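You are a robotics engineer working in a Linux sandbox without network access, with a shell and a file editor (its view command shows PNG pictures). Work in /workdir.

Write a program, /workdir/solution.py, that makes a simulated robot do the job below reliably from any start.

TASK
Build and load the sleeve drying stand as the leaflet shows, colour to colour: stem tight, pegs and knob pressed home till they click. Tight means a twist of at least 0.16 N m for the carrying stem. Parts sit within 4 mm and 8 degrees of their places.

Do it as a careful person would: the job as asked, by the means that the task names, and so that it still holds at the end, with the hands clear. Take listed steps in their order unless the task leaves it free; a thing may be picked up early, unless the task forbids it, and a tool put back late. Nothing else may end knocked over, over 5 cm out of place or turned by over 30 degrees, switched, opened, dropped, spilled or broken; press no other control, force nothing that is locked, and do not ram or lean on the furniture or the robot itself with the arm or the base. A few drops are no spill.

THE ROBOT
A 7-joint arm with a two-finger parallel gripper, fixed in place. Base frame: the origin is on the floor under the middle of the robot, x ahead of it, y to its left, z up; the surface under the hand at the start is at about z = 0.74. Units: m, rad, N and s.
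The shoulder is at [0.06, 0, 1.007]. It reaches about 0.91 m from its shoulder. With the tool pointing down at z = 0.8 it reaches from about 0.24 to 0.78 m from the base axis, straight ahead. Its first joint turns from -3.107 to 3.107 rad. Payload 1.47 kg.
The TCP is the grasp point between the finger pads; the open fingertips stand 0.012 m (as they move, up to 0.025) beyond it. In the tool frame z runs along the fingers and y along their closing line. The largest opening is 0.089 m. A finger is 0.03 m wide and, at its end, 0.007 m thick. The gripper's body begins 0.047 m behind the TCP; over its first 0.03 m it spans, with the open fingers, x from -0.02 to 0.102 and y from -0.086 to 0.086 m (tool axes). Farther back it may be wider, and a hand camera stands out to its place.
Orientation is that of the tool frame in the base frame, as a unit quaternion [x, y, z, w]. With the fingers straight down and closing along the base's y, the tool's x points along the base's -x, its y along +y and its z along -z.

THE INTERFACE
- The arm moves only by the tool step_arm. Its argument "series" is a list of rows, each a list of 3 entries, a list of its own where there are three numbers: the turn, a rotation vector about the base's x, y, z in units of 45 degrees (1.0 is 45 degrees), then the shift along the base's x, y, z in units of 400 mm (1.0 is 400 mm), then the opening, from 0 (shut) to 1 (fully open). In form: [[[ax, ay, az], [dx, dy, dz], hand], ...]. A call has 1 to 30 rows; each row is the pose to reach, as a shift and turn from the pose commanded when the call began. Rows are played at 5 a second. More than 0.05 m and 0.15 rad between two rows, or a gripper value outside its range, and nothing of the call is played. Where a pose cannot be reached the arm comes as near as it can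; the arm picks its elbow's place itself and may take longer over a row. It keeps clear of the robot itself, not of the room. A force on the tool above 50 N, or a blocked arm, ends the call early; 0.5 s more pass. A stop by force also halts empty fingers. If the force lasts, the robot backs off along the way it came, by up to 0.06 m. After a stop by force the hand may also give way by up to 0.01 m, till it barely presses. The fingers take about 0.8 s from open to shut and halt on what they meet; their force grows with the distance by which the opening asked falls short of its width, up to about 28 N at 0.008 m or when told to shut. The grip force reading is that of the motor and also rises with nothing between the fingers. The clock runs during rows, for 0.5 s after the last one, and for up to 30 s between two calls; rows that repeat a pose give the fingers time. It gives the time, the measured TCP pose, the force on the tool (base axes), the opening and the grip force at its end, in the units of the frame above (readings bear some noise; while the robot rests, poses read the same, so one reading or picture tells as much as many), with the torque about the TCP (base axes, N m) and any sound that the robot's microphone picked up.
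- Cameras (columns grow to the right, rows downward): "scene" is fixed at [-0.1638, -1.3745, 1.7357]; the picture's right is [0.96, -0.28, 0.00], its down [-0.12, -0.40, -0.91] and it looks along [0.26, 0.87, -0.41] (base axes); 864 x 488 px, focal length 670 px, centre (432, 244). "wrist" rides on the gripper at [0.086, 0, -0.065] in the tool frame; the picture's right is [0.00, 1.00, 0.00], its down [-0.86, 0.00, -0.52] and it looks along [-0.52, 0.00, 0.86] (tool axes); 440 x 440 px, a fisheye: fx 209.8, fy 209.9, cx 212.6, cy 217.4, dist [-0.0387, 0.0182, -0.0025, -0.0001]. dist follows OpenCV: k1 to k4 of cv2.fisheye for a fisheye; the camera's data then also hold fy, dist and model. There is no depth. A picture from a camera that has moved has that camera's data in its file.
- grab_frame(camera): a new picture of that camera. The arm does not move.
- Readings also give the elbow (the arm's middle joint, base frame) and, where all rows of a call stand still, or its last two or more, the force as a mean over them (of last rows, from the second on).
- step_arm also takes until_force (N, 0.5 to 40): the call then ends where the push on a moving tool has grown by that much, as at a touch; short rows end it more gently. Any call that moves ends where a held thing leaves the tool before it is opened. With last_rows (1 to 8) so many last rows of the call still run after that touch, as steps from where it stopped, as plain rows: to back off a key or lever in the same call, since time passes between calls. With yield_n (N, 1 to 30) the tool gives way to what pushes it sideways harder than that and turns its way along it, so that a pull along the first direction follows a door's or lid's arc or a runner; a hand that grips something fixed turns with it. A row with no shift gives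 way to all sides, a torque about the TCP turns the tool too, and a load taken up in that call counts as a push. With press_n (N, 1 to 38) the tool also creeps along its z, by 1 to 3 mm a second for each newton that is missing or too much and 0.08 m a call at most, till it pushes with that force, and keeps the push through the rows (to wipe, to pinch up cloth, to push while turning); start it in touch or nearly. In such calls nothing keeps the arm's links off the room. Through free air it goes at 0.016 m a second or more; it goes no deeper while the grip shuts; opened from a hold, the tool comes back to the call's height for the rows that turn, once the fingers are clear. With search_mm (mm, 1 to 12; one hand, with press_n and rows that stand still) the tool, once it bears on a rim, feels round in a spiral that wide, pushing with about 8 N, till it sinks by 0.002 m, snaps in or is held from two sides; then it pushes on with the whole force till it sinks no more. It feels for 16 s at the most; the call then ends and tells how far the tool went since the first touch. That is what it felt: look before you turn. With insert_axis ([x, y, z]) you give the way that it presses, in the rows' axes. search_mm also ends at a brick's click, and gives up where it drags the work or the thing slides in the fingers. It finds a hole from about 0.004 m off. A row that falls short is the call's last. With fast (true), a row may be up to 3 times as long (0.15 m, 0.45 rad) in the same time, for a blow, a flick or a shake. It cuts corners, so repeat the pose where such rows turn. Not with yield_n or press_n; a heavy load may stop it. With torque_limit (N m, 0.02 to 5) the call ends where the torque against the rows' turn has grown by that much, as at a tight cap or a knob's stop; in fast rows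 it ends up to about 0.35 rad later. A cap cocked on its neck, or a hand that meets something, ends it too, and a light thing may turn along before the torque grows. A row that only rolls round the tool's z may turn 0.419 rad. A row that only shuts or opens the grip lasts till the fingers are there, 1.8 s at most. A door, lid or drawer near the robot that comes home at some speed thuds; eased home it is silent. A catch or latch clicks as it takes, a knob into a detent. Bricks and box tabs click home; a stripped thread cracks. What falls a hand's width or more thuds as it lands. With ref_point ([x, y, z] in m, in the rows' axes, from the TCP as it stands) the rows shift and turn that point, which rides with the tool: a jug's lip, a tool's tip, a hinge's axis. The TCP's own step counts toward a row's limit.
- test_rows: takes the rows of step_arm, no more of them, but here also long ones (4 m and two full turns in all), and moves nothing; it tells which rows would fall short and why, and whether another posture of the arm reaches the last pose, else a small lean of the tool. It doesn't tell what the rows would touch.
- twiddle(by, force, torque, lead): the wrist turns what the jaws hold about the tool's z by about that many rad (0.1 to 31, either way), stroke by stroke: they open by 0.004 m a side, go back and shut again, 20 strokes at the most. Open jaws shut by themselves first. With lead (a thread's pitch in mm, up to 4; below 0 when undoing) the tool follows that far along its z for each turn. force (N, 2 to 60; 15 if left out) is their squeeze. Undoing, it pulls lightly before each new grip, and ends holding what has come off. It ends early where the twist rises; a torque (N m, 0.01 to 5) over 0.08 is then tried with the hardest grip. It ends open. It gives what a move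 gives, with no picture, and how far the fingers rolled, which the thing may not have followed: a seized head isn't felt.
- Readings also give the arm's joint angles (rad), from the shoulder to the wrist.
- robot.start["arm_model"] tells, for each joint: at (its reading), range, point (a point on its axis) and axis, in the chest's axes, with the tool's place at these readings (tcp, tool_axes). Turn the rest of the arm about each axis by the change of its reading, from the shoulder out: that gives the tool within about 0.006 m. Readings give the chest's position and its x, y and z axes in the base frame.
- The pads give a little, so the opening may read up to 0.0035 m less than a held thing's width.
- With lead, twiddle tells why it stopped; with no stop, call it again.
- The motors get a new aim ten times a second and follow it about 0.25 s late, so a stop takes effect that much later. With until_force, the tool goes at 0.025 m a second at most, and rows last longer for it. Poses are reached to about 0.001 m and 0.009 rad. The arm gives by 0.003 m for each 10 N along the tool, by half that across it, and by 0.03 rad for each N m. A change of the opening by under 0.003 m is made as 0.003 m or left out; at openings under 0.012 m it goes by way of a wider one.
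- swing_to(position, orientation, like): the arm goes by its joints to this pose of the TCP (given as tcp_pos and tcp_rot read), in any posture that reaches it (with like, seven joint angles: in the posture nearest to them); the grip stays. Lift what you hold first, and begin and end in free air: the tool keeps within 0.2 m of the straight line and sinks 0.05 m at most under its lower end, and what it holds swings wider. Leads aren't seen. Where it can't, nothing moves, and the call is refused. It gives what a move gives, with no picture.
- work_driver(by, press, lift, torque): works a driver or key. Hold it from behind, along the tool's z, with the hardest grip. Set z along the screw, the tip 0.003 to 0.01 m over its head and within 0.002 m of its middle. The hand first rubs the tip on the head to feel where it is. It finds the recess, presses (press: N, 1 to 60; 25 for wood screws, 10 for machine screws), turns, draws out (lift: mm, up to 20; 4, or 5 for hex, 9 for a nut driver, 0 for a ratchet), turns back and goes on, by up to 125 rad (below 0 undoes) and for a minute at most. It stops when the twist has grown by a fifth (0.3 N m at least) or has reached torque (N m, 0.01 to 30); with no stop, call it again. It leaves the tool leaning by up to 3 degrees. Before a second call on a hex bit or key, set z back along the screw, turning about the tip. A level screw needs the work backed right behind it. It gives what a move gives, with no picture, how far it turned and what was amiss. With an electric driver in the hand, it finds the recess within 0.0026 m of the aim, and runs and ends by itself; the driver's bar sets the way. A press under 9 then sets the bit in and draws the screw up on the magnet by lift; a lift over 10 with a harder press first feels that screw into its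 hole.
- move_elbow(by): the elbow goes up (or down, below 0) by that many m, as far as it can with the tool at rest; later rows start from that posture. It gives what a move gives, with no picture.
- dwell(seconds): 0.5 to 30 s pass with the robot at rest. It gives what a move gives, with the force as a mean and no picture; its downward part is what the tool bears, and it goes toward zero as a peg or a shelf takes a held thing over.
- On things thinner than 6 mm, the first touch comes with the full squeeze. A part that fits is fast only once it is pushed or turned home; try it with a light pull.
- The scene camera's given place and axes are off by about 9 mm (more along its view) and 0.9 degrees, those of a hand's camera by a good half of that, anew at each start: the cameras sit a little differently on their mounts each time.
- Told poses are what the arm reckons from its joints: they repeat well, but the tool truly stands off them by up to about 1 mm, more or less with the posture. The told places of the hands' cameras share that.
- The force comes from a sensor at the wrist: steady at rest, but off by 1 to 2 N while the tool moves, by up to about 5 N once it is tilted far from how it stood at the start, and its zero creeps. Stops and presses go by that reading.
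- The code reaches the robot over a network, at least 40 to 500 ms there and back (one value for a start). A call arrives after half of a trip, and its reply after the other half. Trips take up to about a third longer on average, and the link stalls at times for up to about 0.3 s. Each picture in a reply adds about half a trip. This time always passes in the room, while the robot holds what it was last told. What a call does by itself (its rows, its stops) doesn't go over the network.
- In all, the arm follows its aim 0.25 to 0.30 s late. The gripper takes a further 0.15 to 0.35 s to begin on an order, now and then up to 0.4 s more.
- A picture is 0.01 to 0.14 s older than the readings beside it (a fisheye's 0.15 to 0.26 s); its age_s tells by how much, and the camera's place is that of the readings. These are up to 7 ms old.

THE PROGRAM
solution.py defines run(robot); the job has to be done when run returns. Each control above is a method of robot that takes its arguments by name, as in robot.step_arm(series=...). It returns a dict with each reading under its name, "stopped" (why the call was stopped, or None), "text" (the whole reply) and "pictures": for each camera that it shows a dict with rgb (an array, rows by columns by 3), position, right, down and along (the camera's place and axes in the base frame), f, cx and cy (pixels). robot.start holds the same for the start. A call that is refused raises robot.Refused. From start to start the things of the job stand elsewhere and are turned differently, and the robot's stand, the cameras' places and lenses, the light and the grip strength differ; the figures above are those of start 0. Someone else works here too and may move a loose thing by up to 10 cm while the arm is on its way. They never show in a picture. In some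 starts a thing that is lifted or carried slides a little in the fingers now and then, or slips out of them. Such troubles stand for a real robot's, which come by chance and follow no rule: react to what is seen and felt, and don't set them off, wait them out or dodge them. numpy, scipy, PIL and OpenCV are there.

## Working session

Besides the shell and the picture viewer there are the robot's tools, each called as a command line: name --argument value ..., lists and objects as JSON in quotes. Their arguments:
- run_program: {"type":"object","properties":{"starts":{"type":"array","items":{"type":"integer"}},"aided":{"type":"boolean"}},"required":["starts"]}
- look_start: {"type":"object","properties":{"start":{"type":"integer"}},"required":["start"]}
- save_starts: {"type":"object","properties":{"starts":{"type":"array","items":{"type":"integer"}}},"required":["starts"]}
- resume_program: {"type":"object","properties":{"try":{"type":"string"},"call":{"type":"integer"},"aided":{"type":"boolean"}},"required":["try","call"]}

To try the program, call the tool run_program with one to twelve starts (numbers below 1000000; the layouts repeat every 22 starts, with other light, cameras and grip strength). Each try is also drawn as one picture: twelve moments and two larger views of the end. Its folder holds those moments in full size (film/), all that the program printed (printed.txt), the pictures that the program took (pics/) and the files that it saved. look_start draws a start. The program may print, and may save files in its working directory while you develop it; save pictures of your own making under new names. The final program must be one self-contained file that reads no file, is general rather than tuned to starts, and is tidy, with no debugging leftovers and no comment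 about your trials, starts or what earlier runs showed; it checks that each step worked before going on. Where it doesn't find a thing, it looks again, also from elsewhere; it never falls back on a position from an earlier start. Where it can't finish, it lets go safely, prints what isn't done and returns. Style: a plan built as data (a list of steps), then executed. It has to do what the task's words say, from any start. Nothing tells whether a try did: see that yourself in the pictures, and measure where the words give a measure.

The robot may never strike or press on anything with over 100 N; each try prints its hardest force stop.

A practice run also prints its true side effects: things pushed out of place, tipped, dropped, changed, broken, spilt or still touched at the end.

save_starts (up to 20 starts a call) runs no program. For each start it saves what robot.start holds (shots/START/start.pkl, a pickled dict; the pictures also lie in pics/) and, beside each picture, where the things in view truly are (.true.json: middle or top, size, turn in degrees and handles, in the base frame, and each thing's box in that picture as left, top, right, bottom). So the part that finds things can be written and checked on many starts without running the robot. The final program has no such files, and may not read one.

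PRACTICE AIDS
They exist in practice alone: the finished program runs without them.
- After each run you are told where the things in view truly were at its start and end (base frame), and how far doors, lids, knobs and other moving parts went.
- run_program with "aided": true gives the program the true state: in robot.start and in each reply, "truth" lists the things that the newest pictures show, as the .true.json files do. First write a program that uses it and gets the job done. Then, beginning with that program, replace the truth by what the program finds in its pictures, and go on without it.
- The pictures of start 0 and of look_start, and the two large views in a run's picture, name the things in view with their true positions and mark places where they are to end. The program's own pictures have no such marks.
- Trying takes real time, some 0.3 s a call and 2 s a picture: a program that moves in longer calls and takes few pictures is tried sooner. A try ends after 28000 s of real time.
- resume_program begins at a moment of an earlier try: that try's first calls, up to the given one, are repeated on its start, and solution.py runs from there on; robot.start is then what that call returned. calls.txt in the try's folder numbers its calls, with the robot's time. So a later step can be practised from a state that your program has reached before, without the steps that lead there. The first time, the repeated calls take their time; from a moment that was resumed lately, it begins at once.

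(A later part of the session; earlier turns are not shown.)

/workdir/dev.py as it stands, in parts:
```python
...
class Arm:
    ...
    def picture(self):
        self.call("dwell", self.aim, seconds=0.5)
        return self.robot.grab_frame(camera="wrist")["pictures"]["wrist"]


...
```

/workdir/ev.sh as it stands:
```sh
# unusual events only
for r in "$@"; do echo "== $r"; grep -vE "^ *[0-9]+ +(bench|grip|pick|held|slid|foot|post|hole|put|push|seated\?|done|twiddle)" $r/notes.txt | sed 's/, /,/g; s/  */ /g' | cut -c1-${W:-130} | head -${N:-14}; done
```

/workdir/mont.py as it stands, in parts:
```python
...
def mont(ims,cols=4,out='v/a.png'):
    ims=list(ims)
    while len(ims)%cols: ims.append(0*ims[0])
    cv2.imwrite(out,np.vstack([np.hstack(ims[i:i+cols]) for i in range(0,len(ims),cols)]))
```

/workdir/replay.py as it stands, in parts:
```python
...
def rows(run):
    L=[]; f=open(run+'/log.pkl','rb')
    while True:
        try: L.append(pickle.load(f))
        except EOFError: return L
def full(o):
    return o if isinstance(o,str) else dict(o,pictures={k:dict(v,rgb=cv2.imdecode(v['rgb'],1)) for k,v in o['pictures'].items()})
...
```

run_program --starts '[2,5,18,21,0,3,8,11,13,20]' --aided true

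```text
start 2: the program ran to its end; ended at 572 s after 316 calls; force stops 0; side effects: none; picture: runs/021_start2/film.png
truly, at the start (base frame, m): drain plate middle [0.684, 0.426, 0.759], turned -80.0 degrees; pink drip collar middle [0.406, 0.286, 0.754], turned -78.0 degrees; pink washed sleeve middle [0.478, -0.276, 0.799], turned -100.0 degrees; blue drip collar middle [0.508, 0.481, 0.754], turned 89.0 degrees; blue washed sleeve middle [0.607, -0.062, 0.799], turned -117.0 degrees; yellow drip collar middle [0.478, 0.262, 0.754], turned -20.0 degrees; yellow washed sleeve middle [0.577, -0.246, 0.799], turned -96.0 degrees; green drip collar middle [0.427, 0.444, 0.754], turned 115.0 degrees; green washed sleeve middle [0.439, -0.059, 0.799], turned -28.0 degrees; carrying stem middle [0.685, -0.22, 0.807], turned -90.0 degrees; red knob middle [0.469, 0.087, 0.764], turned -105.0 degrees; drying peg middle [0.545, 0.465, 0.806], turned -90.0 degrees; drying peg middle [0.545, 0.407, 0.806], turned -90.0 degrees; drying peg middle [0.545, 0.349, 0.806], turned -90.0 degrees; drying peg middle [0.545, 0.291, 0.806], turned -90.0 degrees; drying stand work board middle [0.57, 0.12, 0.754], turned -90.0 degrees
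truly, at the end (base frame, m): drain plate middle [0.6, 0.12, 0.781], turned -90.0 degrees; pink drip collar middle [0.406, 0.286, 0.754], turned -78.0 degrees; pink washed sleeve middle [0.478, -0.276, 0.799], turned -100.0 degrees; blue drip collar middle [0.508, 0.481, 0.754], turned 89.0 degrees; blue washed sleeve middle [0.451, 0.169, 0.799], turned -72.0 degrees; yellow drip collar middle [0.478, 0.262, 0.754], turned -20.0 degrees; yellow washed sleeve middle [0.577, -0.246, 0.799], turned -96.0 degrees; green drip collar middle [0.427, 0.444, 0.754], turned 115.0 degrees; green washed sleeve middle [0.439, -0.059, 0.799], turned -28.0 degrees; carrying stem middle [0.667, -0.112, 0.761], turned 121.0 degrees; red knob middle [0.469, 0.087, 0.764], turned -105.0 degrees; drying peg middle [0.545, 0.465, 0.806], turned -90.0 degrees; drying peg middle [0.545, 0.407, 0.806], turned -90.0 degrees; drying peg middle [0.545, 0.349, 0.806], turned -90.0 degrees; drying peg middle [0.545, 0.291, 0.806], turned -90.0 degrees; drying stand foot middle [0.6, 0.12, 0.776], turned -90.0 degrees
Not done: stem, knob, peg at the yellow mark, peg at the green mark, peg at the pink mark, peg at the blue mark, collar at the yellow mark, collar at

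start 5: the program ran to its end; ended at 1108 s after 593 calls; force stops 0; side effects: none; picture: runs/021_start5/film.png
truly, at the start (base frame, m): drain plate middle [0.564, 0.391, 0.759], turned -77.0 degrees; pink drip collar middle [0.336, 0.095, 0.754], turned 0.0 degrees; pink washed sleeve middle [0.5, -0.172, 0.799], turned -107.0 degrees; blue drip collar middle [0.285, 0.304, 0.75], turned 161.0 degrees; blue washed sleeve middle [0.301, -0.005, 0.799], turned -28.0 degrees; yellow drip collar middle [0.556, 0.232, 0.754], turned -53.0 degrees; yellow washed sleeve middle [0.433, -0.244, 0.799], turned -159.0 degrees; green drip collar middle [0.356, 0.478, 0.751], turned 166.0 degrees; green washed sleeve middle [0.638, -0.09, 0.799], turned 162.0 degrees; carrying stem middle [0.585, -0.27, 0.807], turned -90.0 degrees; red knob middle [0.609, 0.072, 0.764], turned -80.0 degrees; drying peg middle [0.445, 0.415, 0.806], turned -90.0 degrees; drying peg middle [0.445, 0.357, 0.806], turned -90.0 degrees; drying peg middle [0.445, 0.299, 0.806], turned -90.0 degrees; drying peg middle [0.445, 0.241, 0.806], turned -90.0 degrees; drying stand foot middle [0.5, 0.07, 0.776], turned -90.0 degrees
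truly, at the end (base frame, m): drain plate middle [0.501, 0.071, 0.781], turned -90.0 degrees; pink drip collar middle [0.465, 0.128, 0.781], turned -49.0 degrees; pink washed sleeve middle [0.464, 0.128, 0.836], turned -32.0 degrees; blue washed sleeve middle [0.464, 0.011, 0.836], turned -135.0 degrees; yellow washed sleeve middle [0.537, 0.128, 0.836], turned -129.0 degrees; green drip collar middle [0.537, 0.013, 0.781], turned 148.0 degrees; green washed sleeve middle [0.536, 0.014, 0.836], turned -168.0 degrees; carrying stem middle [0.5, 0.07, 0.846], turned -25.0 degrees; red knob middle [0.5, 0.07, 0.907], turned -109.0 degrees; drying peg middle [0.465, 0.012, 0.815], turned -90.0 degrees; drying stand foot middle [0.5, 0.07, 0.776], turned -90.0 degrees; drying stand work board middle [0.47, 0.07, 0.754], turned -90.0 degrees; drying stand leaflet middle [0.809, 0.059, 0.873], turned -92.0 degrees; green touch-up pot middle [0.697, 0.34, 0.775], turned -90.0 degrees
The stand is built and loaded.

start 18: the program ran to its end; ended at 1309 s after 727 calls; force stops 0; side effects: none; picture: runs/021_start18/film.png
truly, at the start (base frame, m): drain plate middle [0.555, 0.29, 0.759], turned -90.0 degrees; pink drip collar middle [0.394, 0.182, 0.754], turned 92.0 degrees; pink washed sleeve middle [0.598, -0.24, 0.799], turned 33.0 degrees; blue drip collar middle [0.307, 0.394, 0.754], turned -122.0 degrees; blue washed sleeve middle [0.592, -0.144, 0.799], turned -114.0 degrees; yellow drip collar middle [0.315, 0.105, 0.754], turned 164.0 degrees; yellow washed sleeve middle [0.49, -0.402, 0.79], turned 109.0 degrees; green drip collar middle [0.305, 0.28, 0.754], turned 139.0 degrees; green washed sleeve middle [0.635, 0.036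, 0.799], turned 61.0 degrees; carrying stem middle [0.585, -0.32, 0.807], turned -90.0 degrees; red knob middle [0.347, 0.002, 0.764], turned 127.0 degrees; drying peg middle [0.445, 0.365, 0.806], turned -90.0 degrees; drying peg middle [0.445, 0.307, 0.806], turned -90.0 degrees; drying peg middle [0.445, 0.249, 0.806], turned -90.0 degrees; drying peg middle [0.445, 0.191, 0.806], turned -90.0 degrees; drying stand foot middle [0.5, 0.02, 0.776], turned -90.0 degrees
truly, at the end (base frame, m): drain plate middle [0.501, 0.019, 0.781], turned -90.0 degrees; pink drip collar middle [0.465, 0.077, 0.781], turned 24.0 degrees; pink washed sleeve middle [0.466, 0.079, 0.836], turned 33.0 degrees; blue drip collar middle [0.464, -0.039, 0.781], turned 161.0 degrees; blue washed sleeve middle [0.464, -0.038, 0.836], turned -54.0 degrees; yellow washed sleeve middle [0.536, 0.076, 0.836], turned 166.0 degrees; green drip collar middle [0.536, -0.039, 0.781], turned -62.0 degrees; green washed sleeve middle [0.535, -0.037, 0.836], turned 121.0 degrees; carrying stem middle [0.5, 0.02, 0.846], turned -85.0 degrees; red knob middle [0.5, 0.02, 0.907], turned 157.0 degrees; drying peg middle [0.464, -0.038, 0.815], turned -105.0 degrees; drying stand foot middle [0.5, 0.02, 0.776], turned -90.0 degrees; drying stand work board middle [0.47, 0.02, 0.754], turned -90.0 degrees; drying stand leaflet middle [0.792, -0.013, 0.873], turned -94.0 degrees; green touch-up pot middle [0.697, 0.29, 0.775], turned -90.0 degrees
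The stand is built and loaded.

start 21: the program ran to its end; ended at 1415 s after 665 calls; force stops 0; side effects: none; picture: runs/021_start21/film.png
truly, at the start (base frame, m): drain plate middle [0.628, 0.386, 0.759], turned -97.0 degrees; pink drip collar middle [0.579, 0.184, 0.754], turned -144.0 degrees; pink washed sleeve middle [0.592, -0.228, 0.799], turned -46.0 degrees; blue drip collar middle [0.413, 0.263, 0.754], turned -124.0 degrees; blue washed sleeve middle [0.44, -0.188, 0.801], turned -108.0 degrees; yellow drip collar middle [0.392, 0.061, 0.754], turned -72.0 degrees; yellow washed sleeve middle [0.402, -0.376, 0.799], turned -108.0 degrees; green drip collar middle [0.442, 0.43, 0.751], turned 69.0 degrees; green washed sleeve middle [0.379, -0.181, 0.799], turned -58.0 degrees; carrying stem middle [0.635, -0.32, 0.807], turned -90.0 degrees; red knob middle [0.371, -0.056, 0.764], turned 83.0 degrees; drying peg middle [0.495, 0.365, 0.806], turned -90.0 degrees; drying peg middle [0.495, 0.307, 0.806], turned -90.0 degrees; drying peg middle [0.495, 0.249, 0.806], turned -90.0 degrees; drying peg middle [0.495, 0.191, 0.806], turned -90.0 degrees; drying stand foot middle [0.55, 0.02, 0.776], turned -90.0 degrees
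truly, at the end (base frame, m): drain plate middle [0.55, 0.02, 0.781], turned -90.0 degrees; pink drip collar middle [0.514, 0.078, 0.781], turned 168.0 degrees; pink washed sleeve middle [0.513, 0.079, 0.836], turned -34.0 degrees; blue washed sleeve middle [0.513, -0.038, 0.836], turned -80.0 degrees; yellow washed sleeve middle [0.585, 0.078, 0.836], turned -3.0 degrees; green drip collar middle [0.586, -0.038, 0.781], turned 69.0 degrees; green washed sleeve middle [0.585, -0.04, 0.836], turned -138.0 degrees; carrying stem middle [0.55, 0.02, 0.846], turned -11.0 degrees; red knob middle [0.55, 0.02, 0.907], turned 54.0 degrees; drying peg middle [0.514, -0.038, 0.815], turned -135.0 degrees; drying stand foot middle [0.55, 0.02, 0.776], turned -90.0 degrees; drying stand work board middle [0.52, 0.02, 0.754], turned -90.0 degrees; drying stand leaflet middle [0.848, -0.037, 0.873], turned -96.0 degrees; green touch-up pot middle [0.747, 0.29, 0.775], turned -90.0 degrees
The stand is built and loaded.

start 0: the program ran to its end; ended at 1429 s after 544 calls; force stops 0; side effects: none; picture: runs/021_start0/film.png
truly, at the start (base frame, m): drain plate middle [0.655, 0.39, 0.759], turned -90.0 degrees; pink drip collar middle [0.475, 0.242, 0.754], turned -15.0 degrees; pink washed sleeve middle [0.501, -0.207, 0.8], turned 60.0 degrees; blue drip collar middle [0.388, 0.489, 0.75], turned -112.0 degrees; blue washed sleeve middle [0.791, 0.008, 0.786], turned -15.0 degrees; yellow drip collar middle [0.418, 0.053, 0.754], turned -24.0 degrees; yellow washed sleeve middle [0.407, -0.221, 0.799], turned -104.0 degrees; green drip collar middle [0.43, 0.358, 0.754], turned -136.0 degrees; green washed sleeve middle [0.704, -0.054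, 0.799], turned -122.0 degrees; carrying stem middle [0.685, -0.22, 0.807], turned -90.0 degrees; red knob middle [0.485, 0.01, 0.764], turned 144.0 degrees; drying peg middle [0.545, 0.465, 0.806], turned -90.0 degrees; drying peg middle [0.545, 0.407, 0.806], turned -90.0 degrees; drying peg middle [0.545, 0.349, 0.806], turned -90.0 degrees; drying peg middle [0.545, 0.291, 0.806], turned -90.0 degrees; drying stand work board middle [0.57, 0.12, 0.754], turned -90.0 degrees
truly, at the end (base frame, m): drain plate middle [0.6, 0.121, 0.781], turned -90.0 degrees; pink drip collar middle [0.475, 0.242, 0.754], turned -15.0 degrees; pink washed sleeve middle [0.501, -0.207, 0.8], turned 60.0 degrees; blue drip collar middle [0.388, 0.489, 0.75], turned -111.0 degrees; blue washed sleeve middle [0.791, 0.008, 0.786], turned -15.0 degrees; yellow drip collar middle [0.418, 0.053, 0.754], turned -24.0 degrees; yellow washed sleeve middle [0.407, -0.221, 0.799], turned -104.0 degrees; green drip collar middle [0.43, 0.358, 0.754], turned -136.0 degrees; green washed sleeve middle [0.704, -0.054, 0.799], turned -122.0 degrees; carrying stem middle [0.6, 0.12, 0.846], turned -23.0 degrees; red knob middle [0.6, 0.12, 0.907], turned -171.0 degrees; drying peg middle [0.545, 0.465, 0.806], turned -90.0 degrees; drying peg middle [0.545, 0.407, 0.806], turned -90.0 degrees; drying peg middle [0.545, 0.349, 0.806], turned -90.0 degrees; drying peg middle [0.593, 0.152, 0.782], turned -58.0 degrees; drying stand foot middle [0.6, 0.12, 0.776], turned -90.0 degrees
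Not done: peg at the yellow mark, peg at the green mark, peg at the pink mark, peg at the blue mark, collar at the yellow mark, collar at the green ma

start 3: the program ran to its end; ended at 1545 s after 765 calls; force stops 0; side effects: none; picture: runs/021_start3/film.png
truly, at the start (base frame, m): drain plate middle [0.555, 0.34, 0.759], turned -90.0 degrees; pink drip collar middle [0.344, 0.232, 0.754], turned -90.0 degrees; pink washed sleeve middle [0.487, -0.284, 0.799], turned -141.0 degrees; blue drip collar middle [0.381, 0.396, 0.754], turned 149.0 degrees; blue washed sleeve middle [0.494, -0.1, 0.799], turned 130.0 degrees; yellow drip collar middle [0.323, 0.097, 0.754], turned 44.0 degrees; yellow washed sleeve middle [0.311, -0.206, 0.799], turned 78.0 degrees; green drip collar middle [0.351, 0.48, 0.751], turned -178.0 degrees; green washed sleeve middle [0.691, -0.037, 0.786], turned -137.0 degrees; carrying stem middle [0.585, -0.27, 0.807], turned -90.0 degrees; red knob middle [0.372, -0.043, 0.764], turned -147.0 degrees; drying peg middle [0.445, 0.415, 0.806], turned -90.0 degrees; drying peg middle [0.445, 0.357, 0.806], turned -90.0 degrees; drying peg middle [0.445, 0.299, 0.806], turned -90.0 degrees; drying peg middle [0.445, 0.241, 0.806], turned -90.0 degrees; drying stand foot middle [0.5, 0.07, 0.776], turned -90.0 degrees
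truly, at the end (base frame, m): drain plate middle [0.499, 0.07, 0.781], turned -91.0 degrees; pink drip collar middle [0.464, 0.128, 0.781], turned -60.0 degrees; pink washed sleeve middle [0.465, 0.128, 0.836], turned -129.0 degrees; blue drip collar middle [0.464, 0.011, 0.781], turned 50.0 degrees; blue washed sleeve middle [0.464, 0.013, 0.836], turned 55.0 degrees; yellow drip collar middle [0.536, 0.127, 0.781], turned 44.0 degrees; yellow washed sleeve middle [0.534, 0.127, 0.836], turned -63.0 degrees; green drip collar middle [0.536, 0.012, 0.781], turned -177.0 degrees; green washed sleeve middle [0.537, 0.01, 0.836], turned -27.0 degrees; carrying stem middle [0.5, 0.07, 0.846], turned -25.0 degrees; red knob middle [0.5, 0.07, 0.907], turned -132.0 degrees; drying peg middle [0.463, 0.012, 0.815], turned -135.0 degrees; drying stand foot middle [0.5, 0.07, 0.776], turned -90.0 degrees; drying stand work board middle [0.47, 0.07, 0.754], turned -90.0 degrees; drying stand leaflet middle [0.803, -0.003, 0.873], turned -88.0 degrees; green touch-up pot middle [0.697, 0.34, 0.775], turned -90.0 degrees
The stand is built and loaded.

start 8: the program ran to its end; ended at 599 s after 314 calls; force stops 0; side effects: none; picture: runs/021_start8/film.png
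truly, at the start (base frame, m): drain plate middle [0.611, 0.371, 0.759], turned -119.0 degrees; pink drip collar middle [0.358, 0.217, 0.754], turned -137.0 degrees; pink washed sleeve middle [0.546, -0.234, 0.799], turned -173.0 degrees; blue drip collar middle [0.448, 0.388, 0.754], turned -110.0 degrees; blue washed sleeve middle [0.488, -0.031, 0.799], turned 157.0 degrees; yellow drip collar middle [0.423, -0.008, 0.754], turned 74.0 degrees; yellow washed sleeve middle [0.393, -0.143, 0.799], turned 31.0 degrees; green drip collar middle [0.366, 0.525, 0.752], turned -138.0 degrees; green washed sleeve middle [0.676, -0.013, 0.799], turned -72.0 degrees; carrying stem middle [0.635, -0.22, 0.807], turned -90.0 degrees; red knob middle [0.382, 0.096, 0.764], turned 51.0 degrees; drying peg middle [0.495, 0.465, 0.806], turned -90.0 degrees; drying peg middle [0.495, 0.407, 0.806], turned -90.0 degrees; drying peg middle [0.495, 0.349, 0.806], turned -90.0 degrees; drying peg middle [0.495, 0.291, 0.806], turned -90.0 degrees; drying stand work board middle [0.52, 0.12, 0.754], turned -90.0 degrees
truly, at the end (base frame, m): drain plate middle [0.55, 0.119, 0.781], turned -90.0 degrees; pink drip collar middle [0.358, 0.217, 0.754], turned -137.0 degrees; pink washed sleeve middle [0.546, -0.234, 0.799], turned -173.0 degrees; blue drip collar middle [0.448, 0.388, 0.754], turned -110.0 degrees; blue washed sleeve middle [0.488, -0.031, 0.799], turned 157.0 degrees; yellow drip collar middle [0.423, -0.008, 0.754], turned 74.0 degrees; yellow washed sleeve middle [0.393, -0.143, 0.799], turned 31.0 degrees; green drip collar middle [0.366, 0.525, 0.752], turned -138.0 degrees; green washed sleeve middle [0.676, -0.013, 0.799], turned -72.0 degrees; carrying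 stem middle [0.55, 0.12, 0.846], turned -56.0 degrees; red knob middle [0.55, 0.12, 0.907], turned 6.0 degrees; drying peg middle [0.452, 0.134, 0.769], turned 54.0 degrees; drying peg middle [0.514, 0.178, 0.815], turned -105.0 degrees; drying peg middle [0.586, 0.062, 0.815], turned -105.0 degrees; drying stand foot middle [0.55, 0.12, 0.776], turned -90.0 degrees; drying stand work board middle [0.52, 0.12, 0.754], turned -90.0 degrees
Not done: peg at the blue mark, collar at the yellow mark, collar at the green mark, collar at the pink mark, collar at the blue mark, sleeve at the y

start 11: the program ran to its end; ended at 560 s after 324 calls; force stops 0; side effects: none; picture: runs/021_start11/film.png
truly, at the start (base frame, m): drain plate middle [0.662, 0.45, 0.759], turned 84.0 degrees; pink drip collar middle [0.438, 0.235, 0.754], turned 130.0 degrees; pink washed sleeve middle [0.608, -0.108, 0.799], turned 114.0 degrees; blue drip collar middle [0.496, 0.532, 0.754], turned 115.0 degrees; blue washed sleeve middle [0.404, 0.083, 0.799], turned 1.0 degrees; yellow drip collar middle [0.479, 0.375, 0.754], turned 96.0 degrees; yellow washed sleeve middle [0.732, -0.26, 0.759], turned -175.0 degrees; green drip collar middle [0.396, 0.6, 0.752], turned -151.0 degrees; green washed sleeve middle [0.735, 0.212, 0.799], turned -55.0 degrees; carrying stem middle [0.685, -0.12, 0.807], turned -90.0 degrees; red knob middle [0.42, 0.381, 0.764], turned 35.0 degrees; drying peg middle [0.545, 0.565, 0.806], turned -90.0 degrees; drying peg middle [0.545, 0.507, 0.806], turned -90.0 degrees; drying peg middle [0.545, 0.449, 0.806], turned -90.0 degrees; drying peg middle [0.545, 0.391, 0.806], turned -90.0 degrees; drying stand work board middle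 [0.57, 0.22, 0.754], turned -90.0 degrees
truly, at the end (base frame, m): drain plate middle [0.601, 0.22, 0.781], turned 90.0 degrees; pink drip collar middle [0.438, 0.235, 0.754], turned 130.0 degrees; pink washed sleeve middle [0.608, -0.108, 0.799], turned 114.0 degrees; blue drip collar middle [0.496, 0.532, 0.754], turned 115.0 degrees; blue washed sleeve middle [0.404, 0.083, 0.799], turned 1.0 degrees; yellow drip collar middle [0.479, 0.375, 0.754], turned 96.0 degrees; yellow washed sleeve middle [0.732, -0.26, 0.759], turned -175.0 degrees; green drip collar middle [0.396, 0.6, 0.752], turned -151.0 degrees; green washed sleeve middle [0.786, 0.206, 0.771], turned -75.0 degrees; carrying stem middle [0.612, 0.145, 0.788], turned -94.0 degrees; red knob middle [0.42, 0.381, 0.764], turned 35.0 degrees; drying peg middle [0.545, 0.565, 0.806], turned -90.0 degrees; drying peg middle [0.545, 0.507, 0.806], turned -90.0 degrees; drying peg middle [0.545, 0.449, 0.806], turned -90.0 degrees; drying peg middle [0.545, 0.391, 0.806], turned -90.0 degrees; drying stand foot middle [0.6, 0.22, 0.776], turned -90.0 degrees
Not done: stem, knob, peg at the yellow mark, peg at the green mark, peg at the pink mark, peg at the blue mark, collar at the yellow mark, collar at

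start 13: the program ran to its end; ended at 974 s after 566 calls; force stops 0; side effects: none; picture: runs/021_start13/film.png
truly, at the start (base frame, m): drain plate middle [0.555, 0.34, 0.759], turned -90.0 degrees; pink drip collar middle [0.329, 0.063, 0.754], turned -2.0 degrees; pink washed sleeve middle [0.339, -0.17, 0.799], turned 121.0 degrees; blue drip collar middle [0.293, 0.353, 0.751], turned 90.0 degrees; blue washed sleeve middle [0.523, -0.136, 0.8], turned 92.0 degrees; yellow drip collar middle [0.609, 0.214, 0.754], turned 87.0 degrees; yellow washed sleeve middle [0.434, -0.258, 0.799], turned -109.0 degrees; green drip collar middle [0.426, 0.467, 0.754], turned 64.0 degrees; green washed sleeve middle [0.638, 0.068, 0.799], turned -75.0 degrees; carrying stem middle [0.585, -0.27, 0.807], turned -90.0 degrees; red knob middle [0.366, -0.033, 0.764], turned 12.0 degrees; drying peg middle [0.445, 0.415, 0.806], turned -90.0 degrees; drying peg middle [0.445, 0.357, 0.806], turned -90.0 degrees; drying peg middle [0.445, 0.299, 0.806], turned -90.0 degrees; drying peg middle [0.445, 0.241, 0.806], turned -90.0 degrees; green touch-up pot middle [0.697, 0.34, 0.775], turned -90.0 degrees
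truly, at the end (base frame, m): drain plate middle [0.5, 0.071, 0.781], turned -91.0 degrees; pink drip collar middle [0.33, 0.07, 0.754], turned -7.0 degrees; pink washed sleeve middle [0.339, -0.17, 0.799], turned 121.0 degrees; blue drip collar middle [0.293, 0.353, 0.751], turned 90.0 degrees; blue washed sleeve middle [0.523, -0.136, 0.8], turned 92.0 degrees; yellow drip collar middle [0.605, 0.265, 0.754], turned 89.0 degrees; yellow washed sleeve middle [0.434, -0.258, 0.799], turned -109.0 degrees; green drip collar middle [0.426, 0.467, 0.754], turned 64.0 degrees; green washed sleeve middle [0.352, 0.261, 0.799], turned -45.0 degrees; carrying stem middle [0.315, -0.011, 0.76], turned -91.0 degrees; red knob middle [0.369, -0.04, 0.764], turned 15.0 degrees; drying peg middle [0.445, 0.415, 0.806], turned -90.0 degrees; drying peg middle [0.445, 0.357, 0.806], turned -90.0 degrees; drying peg middle [0.445, 0.299, 0.806], turned -90.0 degrees; drying peg middle [0.445, 0.241, 0.806], turned -90.0 degrees; drying stand foot middle [0.5, 0.07, 0.776], turned -90.0 degrees
Not done: stem, knob, peg at the yellow mark, peg at the green mark, peg at the pink mark, peg at the blue mark, collar at the yellow mark, collar at

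start 20: the program ran to its end; ended at 1236 s after 649 calls; force stops 0; side effects: none; picture: runs/021_start20/film.png
truly, at the start (base frame, m): drain plate middle [0.661, 0.425, 0.759], turned -59.0 degrees; pink drip collar middle [0.431, 0.229, 0.754], turned 178.0 degrees; pink washed sleeve middle [0.619, -0.278, 0.799], turned 126.0 degrees; blue drip collar middle [0.391, 0.496, 0.751], turned 13.0 degrees; blue washed sleeve middle [0.798, -0.013, 0.781], turned -83.0 degrees; yellow drip collar middle [0.431, 0.061, 0.754], turned -158.0 degrees; yellow washed sleeve middle [0.657, -0.11, 0.799], turned 156.0 degrees; green drip collar middle [0.469, 0.53, 0.751], turned 35.0 degrees; green washed sleeve middle [0.411, -0.074, 0.799], turned -1.0 degrees; carrying stem middle [0.685, -0.22, 0.807], turned -90.0 degrees; red knob middle [0.601, 0.262, 0.764], turned -48.0 degrees; drying peg middle [0.545, 0.465, 0.806], turned -90.0 degrees; drying peg middle [0.545, 0.407, 0.806], turned -90.0 degrees; drying peg middle [0.545, 0.349, 0.806], turned -90.0 degrees; drying peg middle [0.545, 0.291, 0.806], turned -90.0 degrees; drying stand work board middle [0.57, 0.12, 0.754], turned -90.0 degrees
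truly, at the end (base frame, m): drain plate middle [0.598, 0.119, 0.781], turned -91.0 degrees; pink drip collar middle [0.562, 0.177, 0.781], turned 1.0 degrees; pink washed sleeve middle [0.564, 0.177, 0.836], turned 155.0 degrees; blue drip collar middle [0.56, 0.062, 0.781], turned -95.0 degrees; blue washed sleeve middle [0.561, 0.064, 0.836], turned -58.0 degrees; yellow washed sleeve middle [0.635, 0.176, 0.836], turned -160.0 degrees; green drip collar middle [0.633, 0.061, 0.781], turned -82.0 degrees; green washed sleeve middle [0.632, 0.061, 0.836], turned 61.0 degrees; carrying stem middle [0.598, 0.119, 0.846], turned -84.0 degrees; red knob middle [0.598, 0.119, 0.907], turned -48.0 degrees; drying peg middle [0.561, 0.062, 0.815], turned -136.0 degrees; drying stand foot middle [0.598, 0.119, 0.776], turned -91.0 degrees; drying stand work board middle [0.57, 0.12, 0.754], turned -90.0 degrees; drying stand leaflet middle [0.923, 0.08, 0.873], turned -91.0 degrees; green touch-up pot middle [0.797, 0.39, 0.775], turned -90.0 degrees
The stand is built and loaded.
```

```bash
cd /workdir; N=30 W=150 sh ev.sh runs/021_start2 runs/021_start0 runs/021_start8 runs/021_start11 runs/021_start13 | grep -v " moved "
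```

```text
== runs/021_start2
 39 find_foot [0.63] [600.3,120.0,750.0] 0.02 []
 [INJECTED drop of plate at [0.5974,0.1102,0.9114]]
plate: the plate left the fingers
 63 find_foot [0.43,0.43] [600.4,120.3,749.9] 0.17 [[0.6,0.12,0.776]]
 77 search plate sure 0.63 [599.6,119.6,785.3] [-0.01,-0.01,1.0] T[-1,0,-4] t0
 89 search plate sure 0.63 [599.5,119.9,783.6] [-0.0,0.0,1.0] T[-1,0,-3] t0
 [INJECTED drop of stem at [0.6098,-0.2162,0.98]]
stem: the stem left the fingers
 133 find_foot [0.56,0.56] [600.5,120.1,750.0] -0.04 [[0.6,0.12,0.776]]
 147 search stem sure 0.72 [581.0,29.1,769.5] [-0.97,0.12,-0.22] T[86,-141,-9] t86
 159 search stem sure 0.50
 210 search stem sure 0.71 [602.6,36.1,769.2] [0.96,0.18,0.2] T[64,-148,-8] t86
 226 set down blue sleeve [450.7,169.5,799.7]
 240 search blue sleeve sure 0.90 [451.2,169.1,799.3] [0.0,0.0,1.0] T[0,0,0] t0
 252 search blue sleeve sure 0.80 [450.9,169.3,798.3] [0.0,0.0,1.0] T[0,0,1] t0
stem: no way was found to take hold of the stem
 264 find_foot [0.57,0.57] [600.6,120.2,750.1] -0.02 [[0.6,0.12,0.776]]
stem: no way was found to take hold of the stem
stem: no way was found to take hold of the stem
 276 find_foot [0.57,0.57] [600.6,120.2,749.9] -0.02 [[0.6,0.12,0.776]]
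stem: no way was found to take hold of the stem
 288 find_foot [0.56,0.56] [600.4,120.2,750.0] -0.03 [[0.6,0.12,0.776]]
stem: no way was found to take hold of the stem
stem: no way was found to take hold of the stem
 300 find_foot [0.58,0.58] [600.6,120.3,750.0] -0.02 [[0.6,0.12,0.776]]
stem: no way was found to take hold of the stem
 312 find_foot [0.57,0.57] [600.6,120.1,750.1] -0.02 [[0.6,0.12,0.776]]
stem: no way was found to take hold of the stem
Not done: stem,knob,peg at the yellow mark,peg at the green mark,peg at the pink mark,peg at the blue mark,collar at the yellow mark,collar at the gre
== runs/021_start0
 39 find_foot [0.7] [600.3,119.7,749.4] 0.06 []
 [INJECTED drop of peg at [0.6312,0.1748,0.9124]]
peg at the yellow mark: the peg left the fingers
 141 find_foot [0.62,0.61] [600.3,120.2,749.7] -0.09 [[0.6,0.12,0.776]]
 155 search peg sure 0.80 [639.1,178.7,807.2] [0.0,0.0,1.0] T[0,1,9] t4
 169 search peg sure 0.72 [640.1,180.9,806.2] [0.0,0.0,1.0] T[-1,-1,10] t4
 188 search 2 h 6.8 [2.2,1.0] None
 198 search 2 h 6.7 [2.0,0.7] None
 211 search 2 h 6.3 [3.5,2.0] None
 238 find_foot [0.61,0.61] [600.5,120.2,749.7] -0.1 [[0.6,0.12,0.776]]
peg at the yellow mark: the peg is not on its seat
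 250 find_foot [0.58,0.59] [600.6,120.3,749.8] -0.16 [[0.6,0.12,0.776]]
 264 search peg sure 0.96 [593.6,151.9,782.1] [-0.84,-0.54,-0.01] T[-1,0,0] t90
 278 search peg sure 0.73 [586.0,147.0,781.9] [0.84,0.54,0.0] T[7,5,0] t90
peg at the yellow mark: no way was found to take hold of the peg
peg at the green mark: no way was found to take hold of the peg
 290 find_foot [0.65,0.65] [600.0,120.1,750.1] -0.09 [[0.6,0.12,0.776]]
peg at the green mark: no way was found to take hold of the peg
 302 find_foot [0.65,0.65] [600.1,120.1,750.1] -0.08 [[0.6,0.12,0.776]]
peg at the green mark: no way was found to take hold of the peg
peg at the pink mark: no way was found to take hold of the peg
 314 find_foot [0.64,0.64] [600.2,120.0,750.2] -0.07 [[0.6,0.12,0.776]]
peg at the pink mark: no way was found to take hold of the peg
== runs/021_start8
 39 find_foot [0.66] [549.9,119.3,749.5] -0.09 []
 130 search 2 h -0.7 [1.1,-0.2] stopped in row 5: it sank and bears again,or is held from t
 180 search 2 h 0.3 [0.02,0.61] stopped in row 5: it sank and bears again,or is held from t
 [INJECTED drop of peg at [0.4828,0.1457,1.0419]]
peg at the blue mark: the peg left the fingers
 210 find_foot [0.58,0.58] [550.3,119.7,749.5] -0.01 [[0.55,0.12,0.776]]
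 224 search peg sure 0.97 [452.2,133.9,769.9] [-0.86,-0.44,-0.26] T[0,0,-1] t75
 236 search peg sure 0.95 [451.6,133.6,769.4] [-0.86,-0.44,-0.26] T[0,0,0] t75
peg at the blue mark: the arm cannot rise far enough there
 250 find_foot [0.59,0.59] [550.3,119.6,749.6] -0.0 [[0.55,0.12,0.776]]
peg at the blue mark: the arm cannot rise far enough there
peg at the blue mark: the arm cannot rise far enough there
 266 find_foot [0.57,0.57] [550.3,119.7,749.7] 0.03 [[0.55,0.12,0.776]]
peg at the blue mark: the arm cannot rise far enough there
 280 find_foot [0.57,0.58] [550.3,119.7,749.6] 0.03 [[0.55,0.12,0.776]]
peg at the blue mark: the arm cannot rise far enough there
peg at the blue mark: the arm cannot rise far enough there
 296 find_foot [0.59,0.58] [550.3,119.7,749.5] 0.0 [[0.55,0.12,0.776]]
peg at the blue mark: the arm cannot rise far enough there
 310 find_foot [0.57,0.57] [550.2,119.7,749.5] 0.01 [[0.55,0.12,0.776]]
peg at the blue mark: the arm cannot rise far enough there
Not done: peg at the blue mark,collar at the yellow mark,collar at the green mark,collar at the pink mark,collar at the blue mark,sleeve at the yellow
cpu 68 s,270 MB
== runs/021_start11
 45 find_foot [0.54] [599.9,219.9,749.6] -0.14 []
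 82 find_foot [0.53,0.53] [600.1,219.8,749.2] -0.05 [[0.6,0.22,0.776]]
plate: the plate is not on its seat
 94 find_foot [0.39,0.38] [600.2,219.7,749.4] -0.06 [[0.6,0.22,0.776]]
 108 search plate sure 0.57 [599.8,220.5,787.2] [0.03,0.0,1.0] T[0,1,-6] t0
 120 search plate sure 0.54 [600.1,220.8,785.6] [-0.03,-0.0,1.0] T[0,0,-5] t0
 [INJECTED drop of stem at [0.5981,0.2142,0.9251]]
stem: the stem left the fingers
 170 find_foot [0.54,0.54] [600.1,219.9,749.3] 0.05 [[0.6,0.22,0.776]]
 184 search stem sure 0.48 [799.2,270.7,809.8] [-0.85,0.2,0.49] T[-187,-126,-22] t86
 196 search stem sure 0.58 [858.7,215.7,864.9] [0.78,-0.47,-0.41] T[-247,-71,-77] t86
 [INJECTED drop of green sleeve at [0.7364,0.209,0.9062]]
stem: the green sleeve left the fingers
 220 find_foot [0.55,0.55] [600.1,220.0,749.4] -0.02 [[0.6,0.22,0.776]]
 234 gone? stem T[-247,-71,-77] t86
 234 search green sleeve sure 0.71 [785.8,206.4,771.7] [-0.97,-0.0,-0.26] T[0,0,-1] t75
 246 search green sleeve sure 0.70 [786.2,206.3,771.5] [0.97,-0.0,0.25] T[0,0,-1] t75
 260 search stem sure 0.67 [842.1,63.4,835.0] [-0.5,0.69,0.52] T[-230,82,-47] t86
 272 search stem sure 0.55 [840.0,59.2,827.4] [0.43,-0.66,-0.61] T[-228,86,-39] t86
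stem: no way was found to take hold of the stem
stem: no way was found to take hold of the stem
 284 find_foot [0.55,0.55] [600.0,220.0,749.4] 0.04 [[0.6,0.22,0.776]]
stem: no way was found to take hold of the stem
 296 find_foot [0.55,0.54] [600.0,220.1,749.4] -0.01 [[0.6,0.22,0.776]]
stem: no way was found to take hold of the stem
stem: no way was found to take hold of the stem
 308 find_foot [0.54,0.55] [600.1,220.0,749.3] -0.03 [[0.6,0.22,0.776]]
== runs/021_start13
 39 find_foot [0.61] [499.6,69.9,749.5] -0.01 []
 [INJECTED drop of plate at [0.4974,0.0721,0.858]]
plate: the plate left the fingers
 65 find_foot [0.43,0.43] [500.1,70.4,749.4] -0.27 [[0.5,0.07,0.776]]
 79 search plate sure 0.66 [499.9,69.4,785.8] [-0.02,0.03,1.0] T[0,1,-5] t0
 91 search plate sure 0.61 [500.0,69.9,784.4] [-0.02,0.01,1.0] T[0,0,-3] t0
 97 gone? knob T[0,0,-1] t0
plate: something near the plate has moved
 110 find_foot [0.43,0.43] [499.9,70.5,749.4] -0.23 [[0.5,0.07,0.776]]
 124 search knob sure 0.85 [365.7,-33.1,764.7] [0.0,0.0,1.0] T[0,0,-1] t0
 136 search knob sure 0.77 [365.8,-32.9,764.8] [0.0,0.0,1.0] T[0,0,-1] t0
 [INJECTED drop of stem at [0.452,0.0258,0.9757]]
stem: the stem left the fingers
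 182 find_foot [0.6,0.6] [500.0,70.3,749.6] -0.03 [[0.5,0.07,0.776]]
 196 search stem sure 0.62 [695.6,-33.6,839.2] [-0.23,0.14,0.96] T[-381,23,-79] t83
 208 search stem sure 0.50
 259 search stem sure 0.52 [796.0,371.3,757.1] [-0.38,0.2,0.9] T[-481,-382,3] t83
stem: the stem is not where it was
 278 find_foot [0.61,0.61] [499.8,70.3,749.5] -0.01 [[0.5,0.07,0.776]]
 292 search stem sure 0.63 [568.6,166.5,820.6] [-0.04,-0.13,0.99] T[-254,-177,-61] t83
 304 search stem sure 0.50
 355 search stem sure 0.50
 370 search stem sure 0.56 [557.0,161.7,786.8] [0.17,-0.17,-0.97] T[-242,-173,-27] t83
 382 search stem sure 0.50
 433 search stem sure 0.54 [558.3,104.1,770.1] [0.36,-0.93,-0.0] T[-243,-115,-10] t83
 449 set down green sleeve [350.8,260.9,799.1]
 463 search green sleeve sure 0.89 [352.0,261.1,799.0] [0.0,0.0,1.0] T[0,0,0] t0
 475 search green sleeve sure 0.85 [351.6,261.1,798.8] [0.0,0.0,1.0] T[0,0,0] t0
stem: the fingers did not close on the yellow collar as expected
```

```bash
cd /workdir; mkdir -p old/v021; cp src/*.py solution.py old/v021/; cat replay.py show.py mont.py; N=30 W=150 sh ev.sh runs/021_start5 runs/021_start18 runs/021_start21 runs/021_start3 runs/021_start20 | grep -v " moved " | grep -v find_foot
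```

```text
import pickle,importlib.util,sys,os,cv2
class Stop(BaseException): pass
def module(path):
    spec=importlib.util.spec_from_file_location('M',path); M=importlib.util.module_from_spec(spec); sys.modules['M']=M; spec.loader.exec_module(M); return M
def rows(run):
    L=[]; f=open(run+'/log.pkl','rb')
    while True:
        try: L.append(pickle.load(f))
        except EOFError: return L
def full(o):
    return o if isinstance(o,str) else dict(o,pictures={k:dict(v,rgb=cv2.imdecode(v['rgb'],1)) for k,v in o['pictures'].items()})
def replay(run,upto,M=None,quiet=True):
    """returns module, job (state just before call upto+1), log"""
    L=rows(run); M=M or module(run+'/solution.py'); jobs=[]
    class R:
        start=full(L[0][2]); n=0
        class Refused(Exception): pass
        def __getattr__(s,name):
            def f(**kw):
                if s.n>=min(upto,len(L)-1): raise Stop
                s.n+=1; assert L[s.n][0]==name,(s.n,name,L[s.n][0])
                if isinstance(L[s.n][2],str): raise s.Refused(L[s.n][2])
                if L[s.n][2].get('truth'): M.TRUTH[:]=L[s.n][2]['truth']
                return full(L[s.n][2])
            return f
    init=M.Job.__init__
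    def spy(s,r): init(s,r); jobs.append(s)
    M.Job.__init__=spy
    if quiet: M.note=lambda *a:None
    try: M._run(R())
    except Stop: pass
    M.Job.__init__=init
    return M,jobs[0],L
import cv2,numpy as np
from mont import mont
def crop(M,v,shape,frame,colour=None,half=55,scale=3,others=()):
    c=v.project(M.apply(frame,(shape.middle if shape.drums else 0*M.Z)[None]))[0]
    A=np.float32([[scale,0,(half-c[0])*scale],[0,scale,(half-c[1])*scale]]); n=2*half*scale
    im=cv2.warpAffine(v.picture['rgb'][...,::-1],A,(n,n),flags=cv2.INTER_CUBIC).copy()
    local,pix,nor,found=M.edge_hits(v,shape,frame,others,1.5); at=v.project(M.apply(frame,local)); good=found&(abs(((at-pix)*nor).sum(1))<0.8)
    for p,g in zip(at@A[:,:2].T+A[:,2],good): cv2.circle(im,tuple(np.int32(np.round(p))),1,(0,255,0) if g else (0,0,255),-1)
    if colour is None: return [im]
    return [im,cv2.cvtColor(np.uint8(cv2.warpAffine(v.likeness(colour),A,(n,n))*255),cv2.COLOR_GRAY2BGR)]
import pickle,cv2,numpy as np,sys
def mont(ims,cols=4,out='v/a.png'):
    ims=list(ims)
    while len(ims)%cols: ims.append(0*ims[0])
    cv2.imwrite(out,np.vstack([np.hstack(ims[i:i+cols]) for i in range(0,len(ims),cols)]))
== runs/021_start5
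 80 search 2 h -0.6 [1.0,-1.2] None
 105 search 2 h -0.2 [-0.47,0.26] stopped in row 5: it sank and bears again,or is held from t
 [INJECTED drop of peg at [0.4642,0.133,0.9135]]
peg at the pink mark: the peg left the fingers
 203 search peg sure 0.96 [464.9,129.5,815.0] [-0.0,-0.01,1.0] T[0,0,1] t0
 217 search peg sure 0.79 [464.8,129.1,807.3] [0.0,0.0,1.0] T[0,0,9] t0
 [INJECTED drop of peg at [0.4636,0.1303,0.913]]
peg at the pink mark: the peg left the fingers
 253 search peg sure 0.96 [464.8,128.9,815.2] [0.01,-0.01,1.0] T[0,-1,1] t0
 267 search peg sure 0.80 [464.9,128.9,806.5] [0.0,0.0,1.0] T[0,-1,9] t0
 [INJECTED drop of peg at [0.4692,0.0193,0.9131]]
peg at the blue mark: the peg left the fingers
 334 search peg sure 0.95 [464.9,13.0,815.1] [-0.0,0.0,1.0] T[0,-1,1] t0
 350 search peg sure 0.93 [464.7,13.1,814.9] [-0.0,0.0,1.0] T[0,-1,1] t0
 397 search green collar sure 0.89 [356.1,478.9,750.8] [-0.0,0.33,0.94] T[0,0,0] t21
== runs/021_start18
 118 search 2 h -0.0 [0.03,0.93] stopped in row 5: it sank and bears again,or is held from t
 [INJECTED drop of peg at [0.5353,-0.0399,0.8939]]
peg at the green mark: the peg left the fingers
 [call 165 heard thud]
peg at the green mark: a move was stopped: the held thing left the tool; the commanded pose is now the measured one
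 191 gone? green sleeve T[42,6,-16] t55
 191 search peg sure 0.91 [615.3,12.4,755.6] [0.25,-0.97,-0.01] T[0,2,-1] t90
 205 search peg sure 0.92 [615.0,13.6,755.2] [0.25,-0.97,-0.0] T[0,0,0] t90
 219 search green sleeve sure 0.76 [678.4,39.8,782.9] [-0.82,-0.02,-0.58] T[0,1,0] t55
 231 search green sleeve sure 0.70 [679.3,39.5,781.1] [-0.84,-0.01,-0.54] T[-1,2,2] t55
 [INJECTED drop of peg at [0.5347,-0.0541,0.9998]]
peg at the green mark: the peg left the fingers
 258 search peg sure 0.95 [536.3,-39.0,814.3] [0.0,0.01,1.0] T[0,1,2] t180
 272 search peg sure 0.85 [536.8,-38.9,805.6] [0.0,0.0,1.0] T[-1,1,10] t180
 [INJECTED drop of peg at [0.5815,-0.0321,1.0799]]
peg at the pink mark: the peg left the fingers
 309 search peg sure 0.58 [732.4,-62.7,847.9] [0.1,-0.63,-0.77] T[-102,65,-93] t90
 321 search peg sure 0.50
 372 search peg sure 0.84 [607.7,-3.6,754.6] [-0.98,-0.2,0.01] T[22,6,0] t90
== runs/021_start21
 152 search 2 h -1.4 [-0.08,-0.44] stopped in row 5: it sank and bears again,or is held from t
 179 search 2 h -1.4 [0.75,-0.55] stopped in row 5: it sank and bears again,or is held from t
collar at the yellow mark: the fingers did not close on the yellow collar as expected
 249 search yellow collar sure 0.92 [408.0,135.1,753.5] [0.0,0.0,1.0] T[1,1,1] t0
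 261 search yellow collar sure 0.93 [408.2,135.2,752.9] [0.0,0.0,1.0] T[1,1,1] t0
 295 search green collar sure 0.89 [441.3,429.2,749.4] [0.0,0.31,0.95] T[1,1,2] t20
 313 search 2 h 21.9 [-0.7,1.4] stopped in row 5: it sank and bears again,or is held from t
 [INJECTED drop of green sleeve at [0.5645,-0.1494,0.9731]]
sleeve at the green mark: the green sleeve left the fingers
 431 search green sleeve sure 0.72 [502.1,-158.0,768.4] [0.02,-1.0,0.01] T[1,0,0] t90
 443 search green sleeve sure 0.69 [502.2,-158.2,767.6] [0.02,-1.0,0.0] T[1,0,0] t90
 464 search 2 h 85.7 [0.99,0.44] None
== runs/021_start3
 111 search 2 h 0.7 [-1.4,-0.4] stopped in row 5: it sank and bears again,or is held from t
 [call 175 heard thud]
peg at the pink mark: the peg left the fingers
 202 search peg sure 0.96 [425.9,184.9,756.1] [-0.66,-0.75,-0.01] T[0,0,-1] t90
 214 search peg sure 0.94 [425.7,184.2,755.9] [0.66,0.75,0.0] T[0,1,-1] t90
 235 search 2 h 17.3 [11.2,5.9] None
 246 search 4 h 17.1 [7.8,4.1] None
 255 search 5 h 12.1 [0.7,1.6] stopped in row 5: it sank and bears again,or is held from t
 256 search 2 h -0.8 [0.5,-1.4] stopped in row 5: it sank and bears again,or is held from t
 330 search green collar sure 0.89 [351.2,480.3,750.3] [0.0,0.31,0.95] T[0,1,1] t18
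 396 search 2 h 21.5 [-0.3,-1.8] stopped in row 5: it sank and bears again,or is held from t
 [INJECTED drop of yellow sleeve at [0.4844,0.2411,1.0406]]
sleeve at the yellow mark: the yellow sleeve left the fingers
 440 search yellow sleeve sure 0.82 [525.2,192.6,785.1] [0.23,-0.88,0.42] T[0,-1,1] t114
== runs/021_start20
 [INJECTED drop of peg at [0.5672,0.2806,0.9893]]
peg at the yellow mark: the peg left the fingers
 147 search peg sure 0.94 [695.2,343.5,755.2] [0.71,-0.7,-0.01] T[1,-1,0] t90
 159 search peg sure 0.95 [696.2,343.2,753.9] [-0.71,0.7,0.01] T[0,0,1] t90
 [INJECTED drop of peg at [0.6197,0.1898,0.9015]]
peg at the yellow mark: the peg left the fingers
 204 search peg sure 0.92 [635.8,178.3,814.0] [-0.0,0.0,1.0] T[0,0,2] t180
 216 search peg sure 0.79 [636.0,178.3,805.7] [0.0,0.0,1.0] T[0,0,10] t180
 257 search 2 h -2.1 [2.0,0.4] None
 308 search 2 h -2.0 [0.3,-1.2] stopped in row 5: it sank and bears again,or is held from t
 [INJECTED drop of yellow collar at [0.6343,0.1794,0.9238]]
collar at the yellow mark: the yellow collar left the fingers
 356 search yellow collar sure 0.87 [634.6,178.7,780.4] [-0.05,-0.01,1.0] T[0,-1,1] t0
 368 search yellow collar sure 0.81 [634.6,178.9,779.8] [0.02,-0.05,-1.0] T[0,-1,1] t0
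 396 search green collar sure 0.94 [468.9,530.5,749.3] [0.0,0.3,0.95] T[0,0,2] t18
 417 search 2 h 87.0 [0.3,1.5] stopped in row 5: it sank and bears again,or is held from t
```

```bash
cd /workdir; cat > t_v.py <<'E'
import sys,cv2,numpy as np
from replay import *; from mont import mont
ims=[]
for spec in sys.argv[1:]:
    run,a,b=spec.split(':'); L=rows('runs/'+run)
    for n in range(int(a),int(b)+1):
        if L[n][0]=='grab_frame':
            im=full(L[n][2])['pictures']['wrist']['rgb'][...,::-1].copy(); cv2.putText(im,'%s %d'%(run[4:],n),(5,20),0,0.6,(0,255,255),2); ims.append(im)
mont(ims,4); print(len(ims))
E
python3 t_v.py 021_start2:134:147 021_start11:171:184 021_start13:183:196
```

```text
12
```

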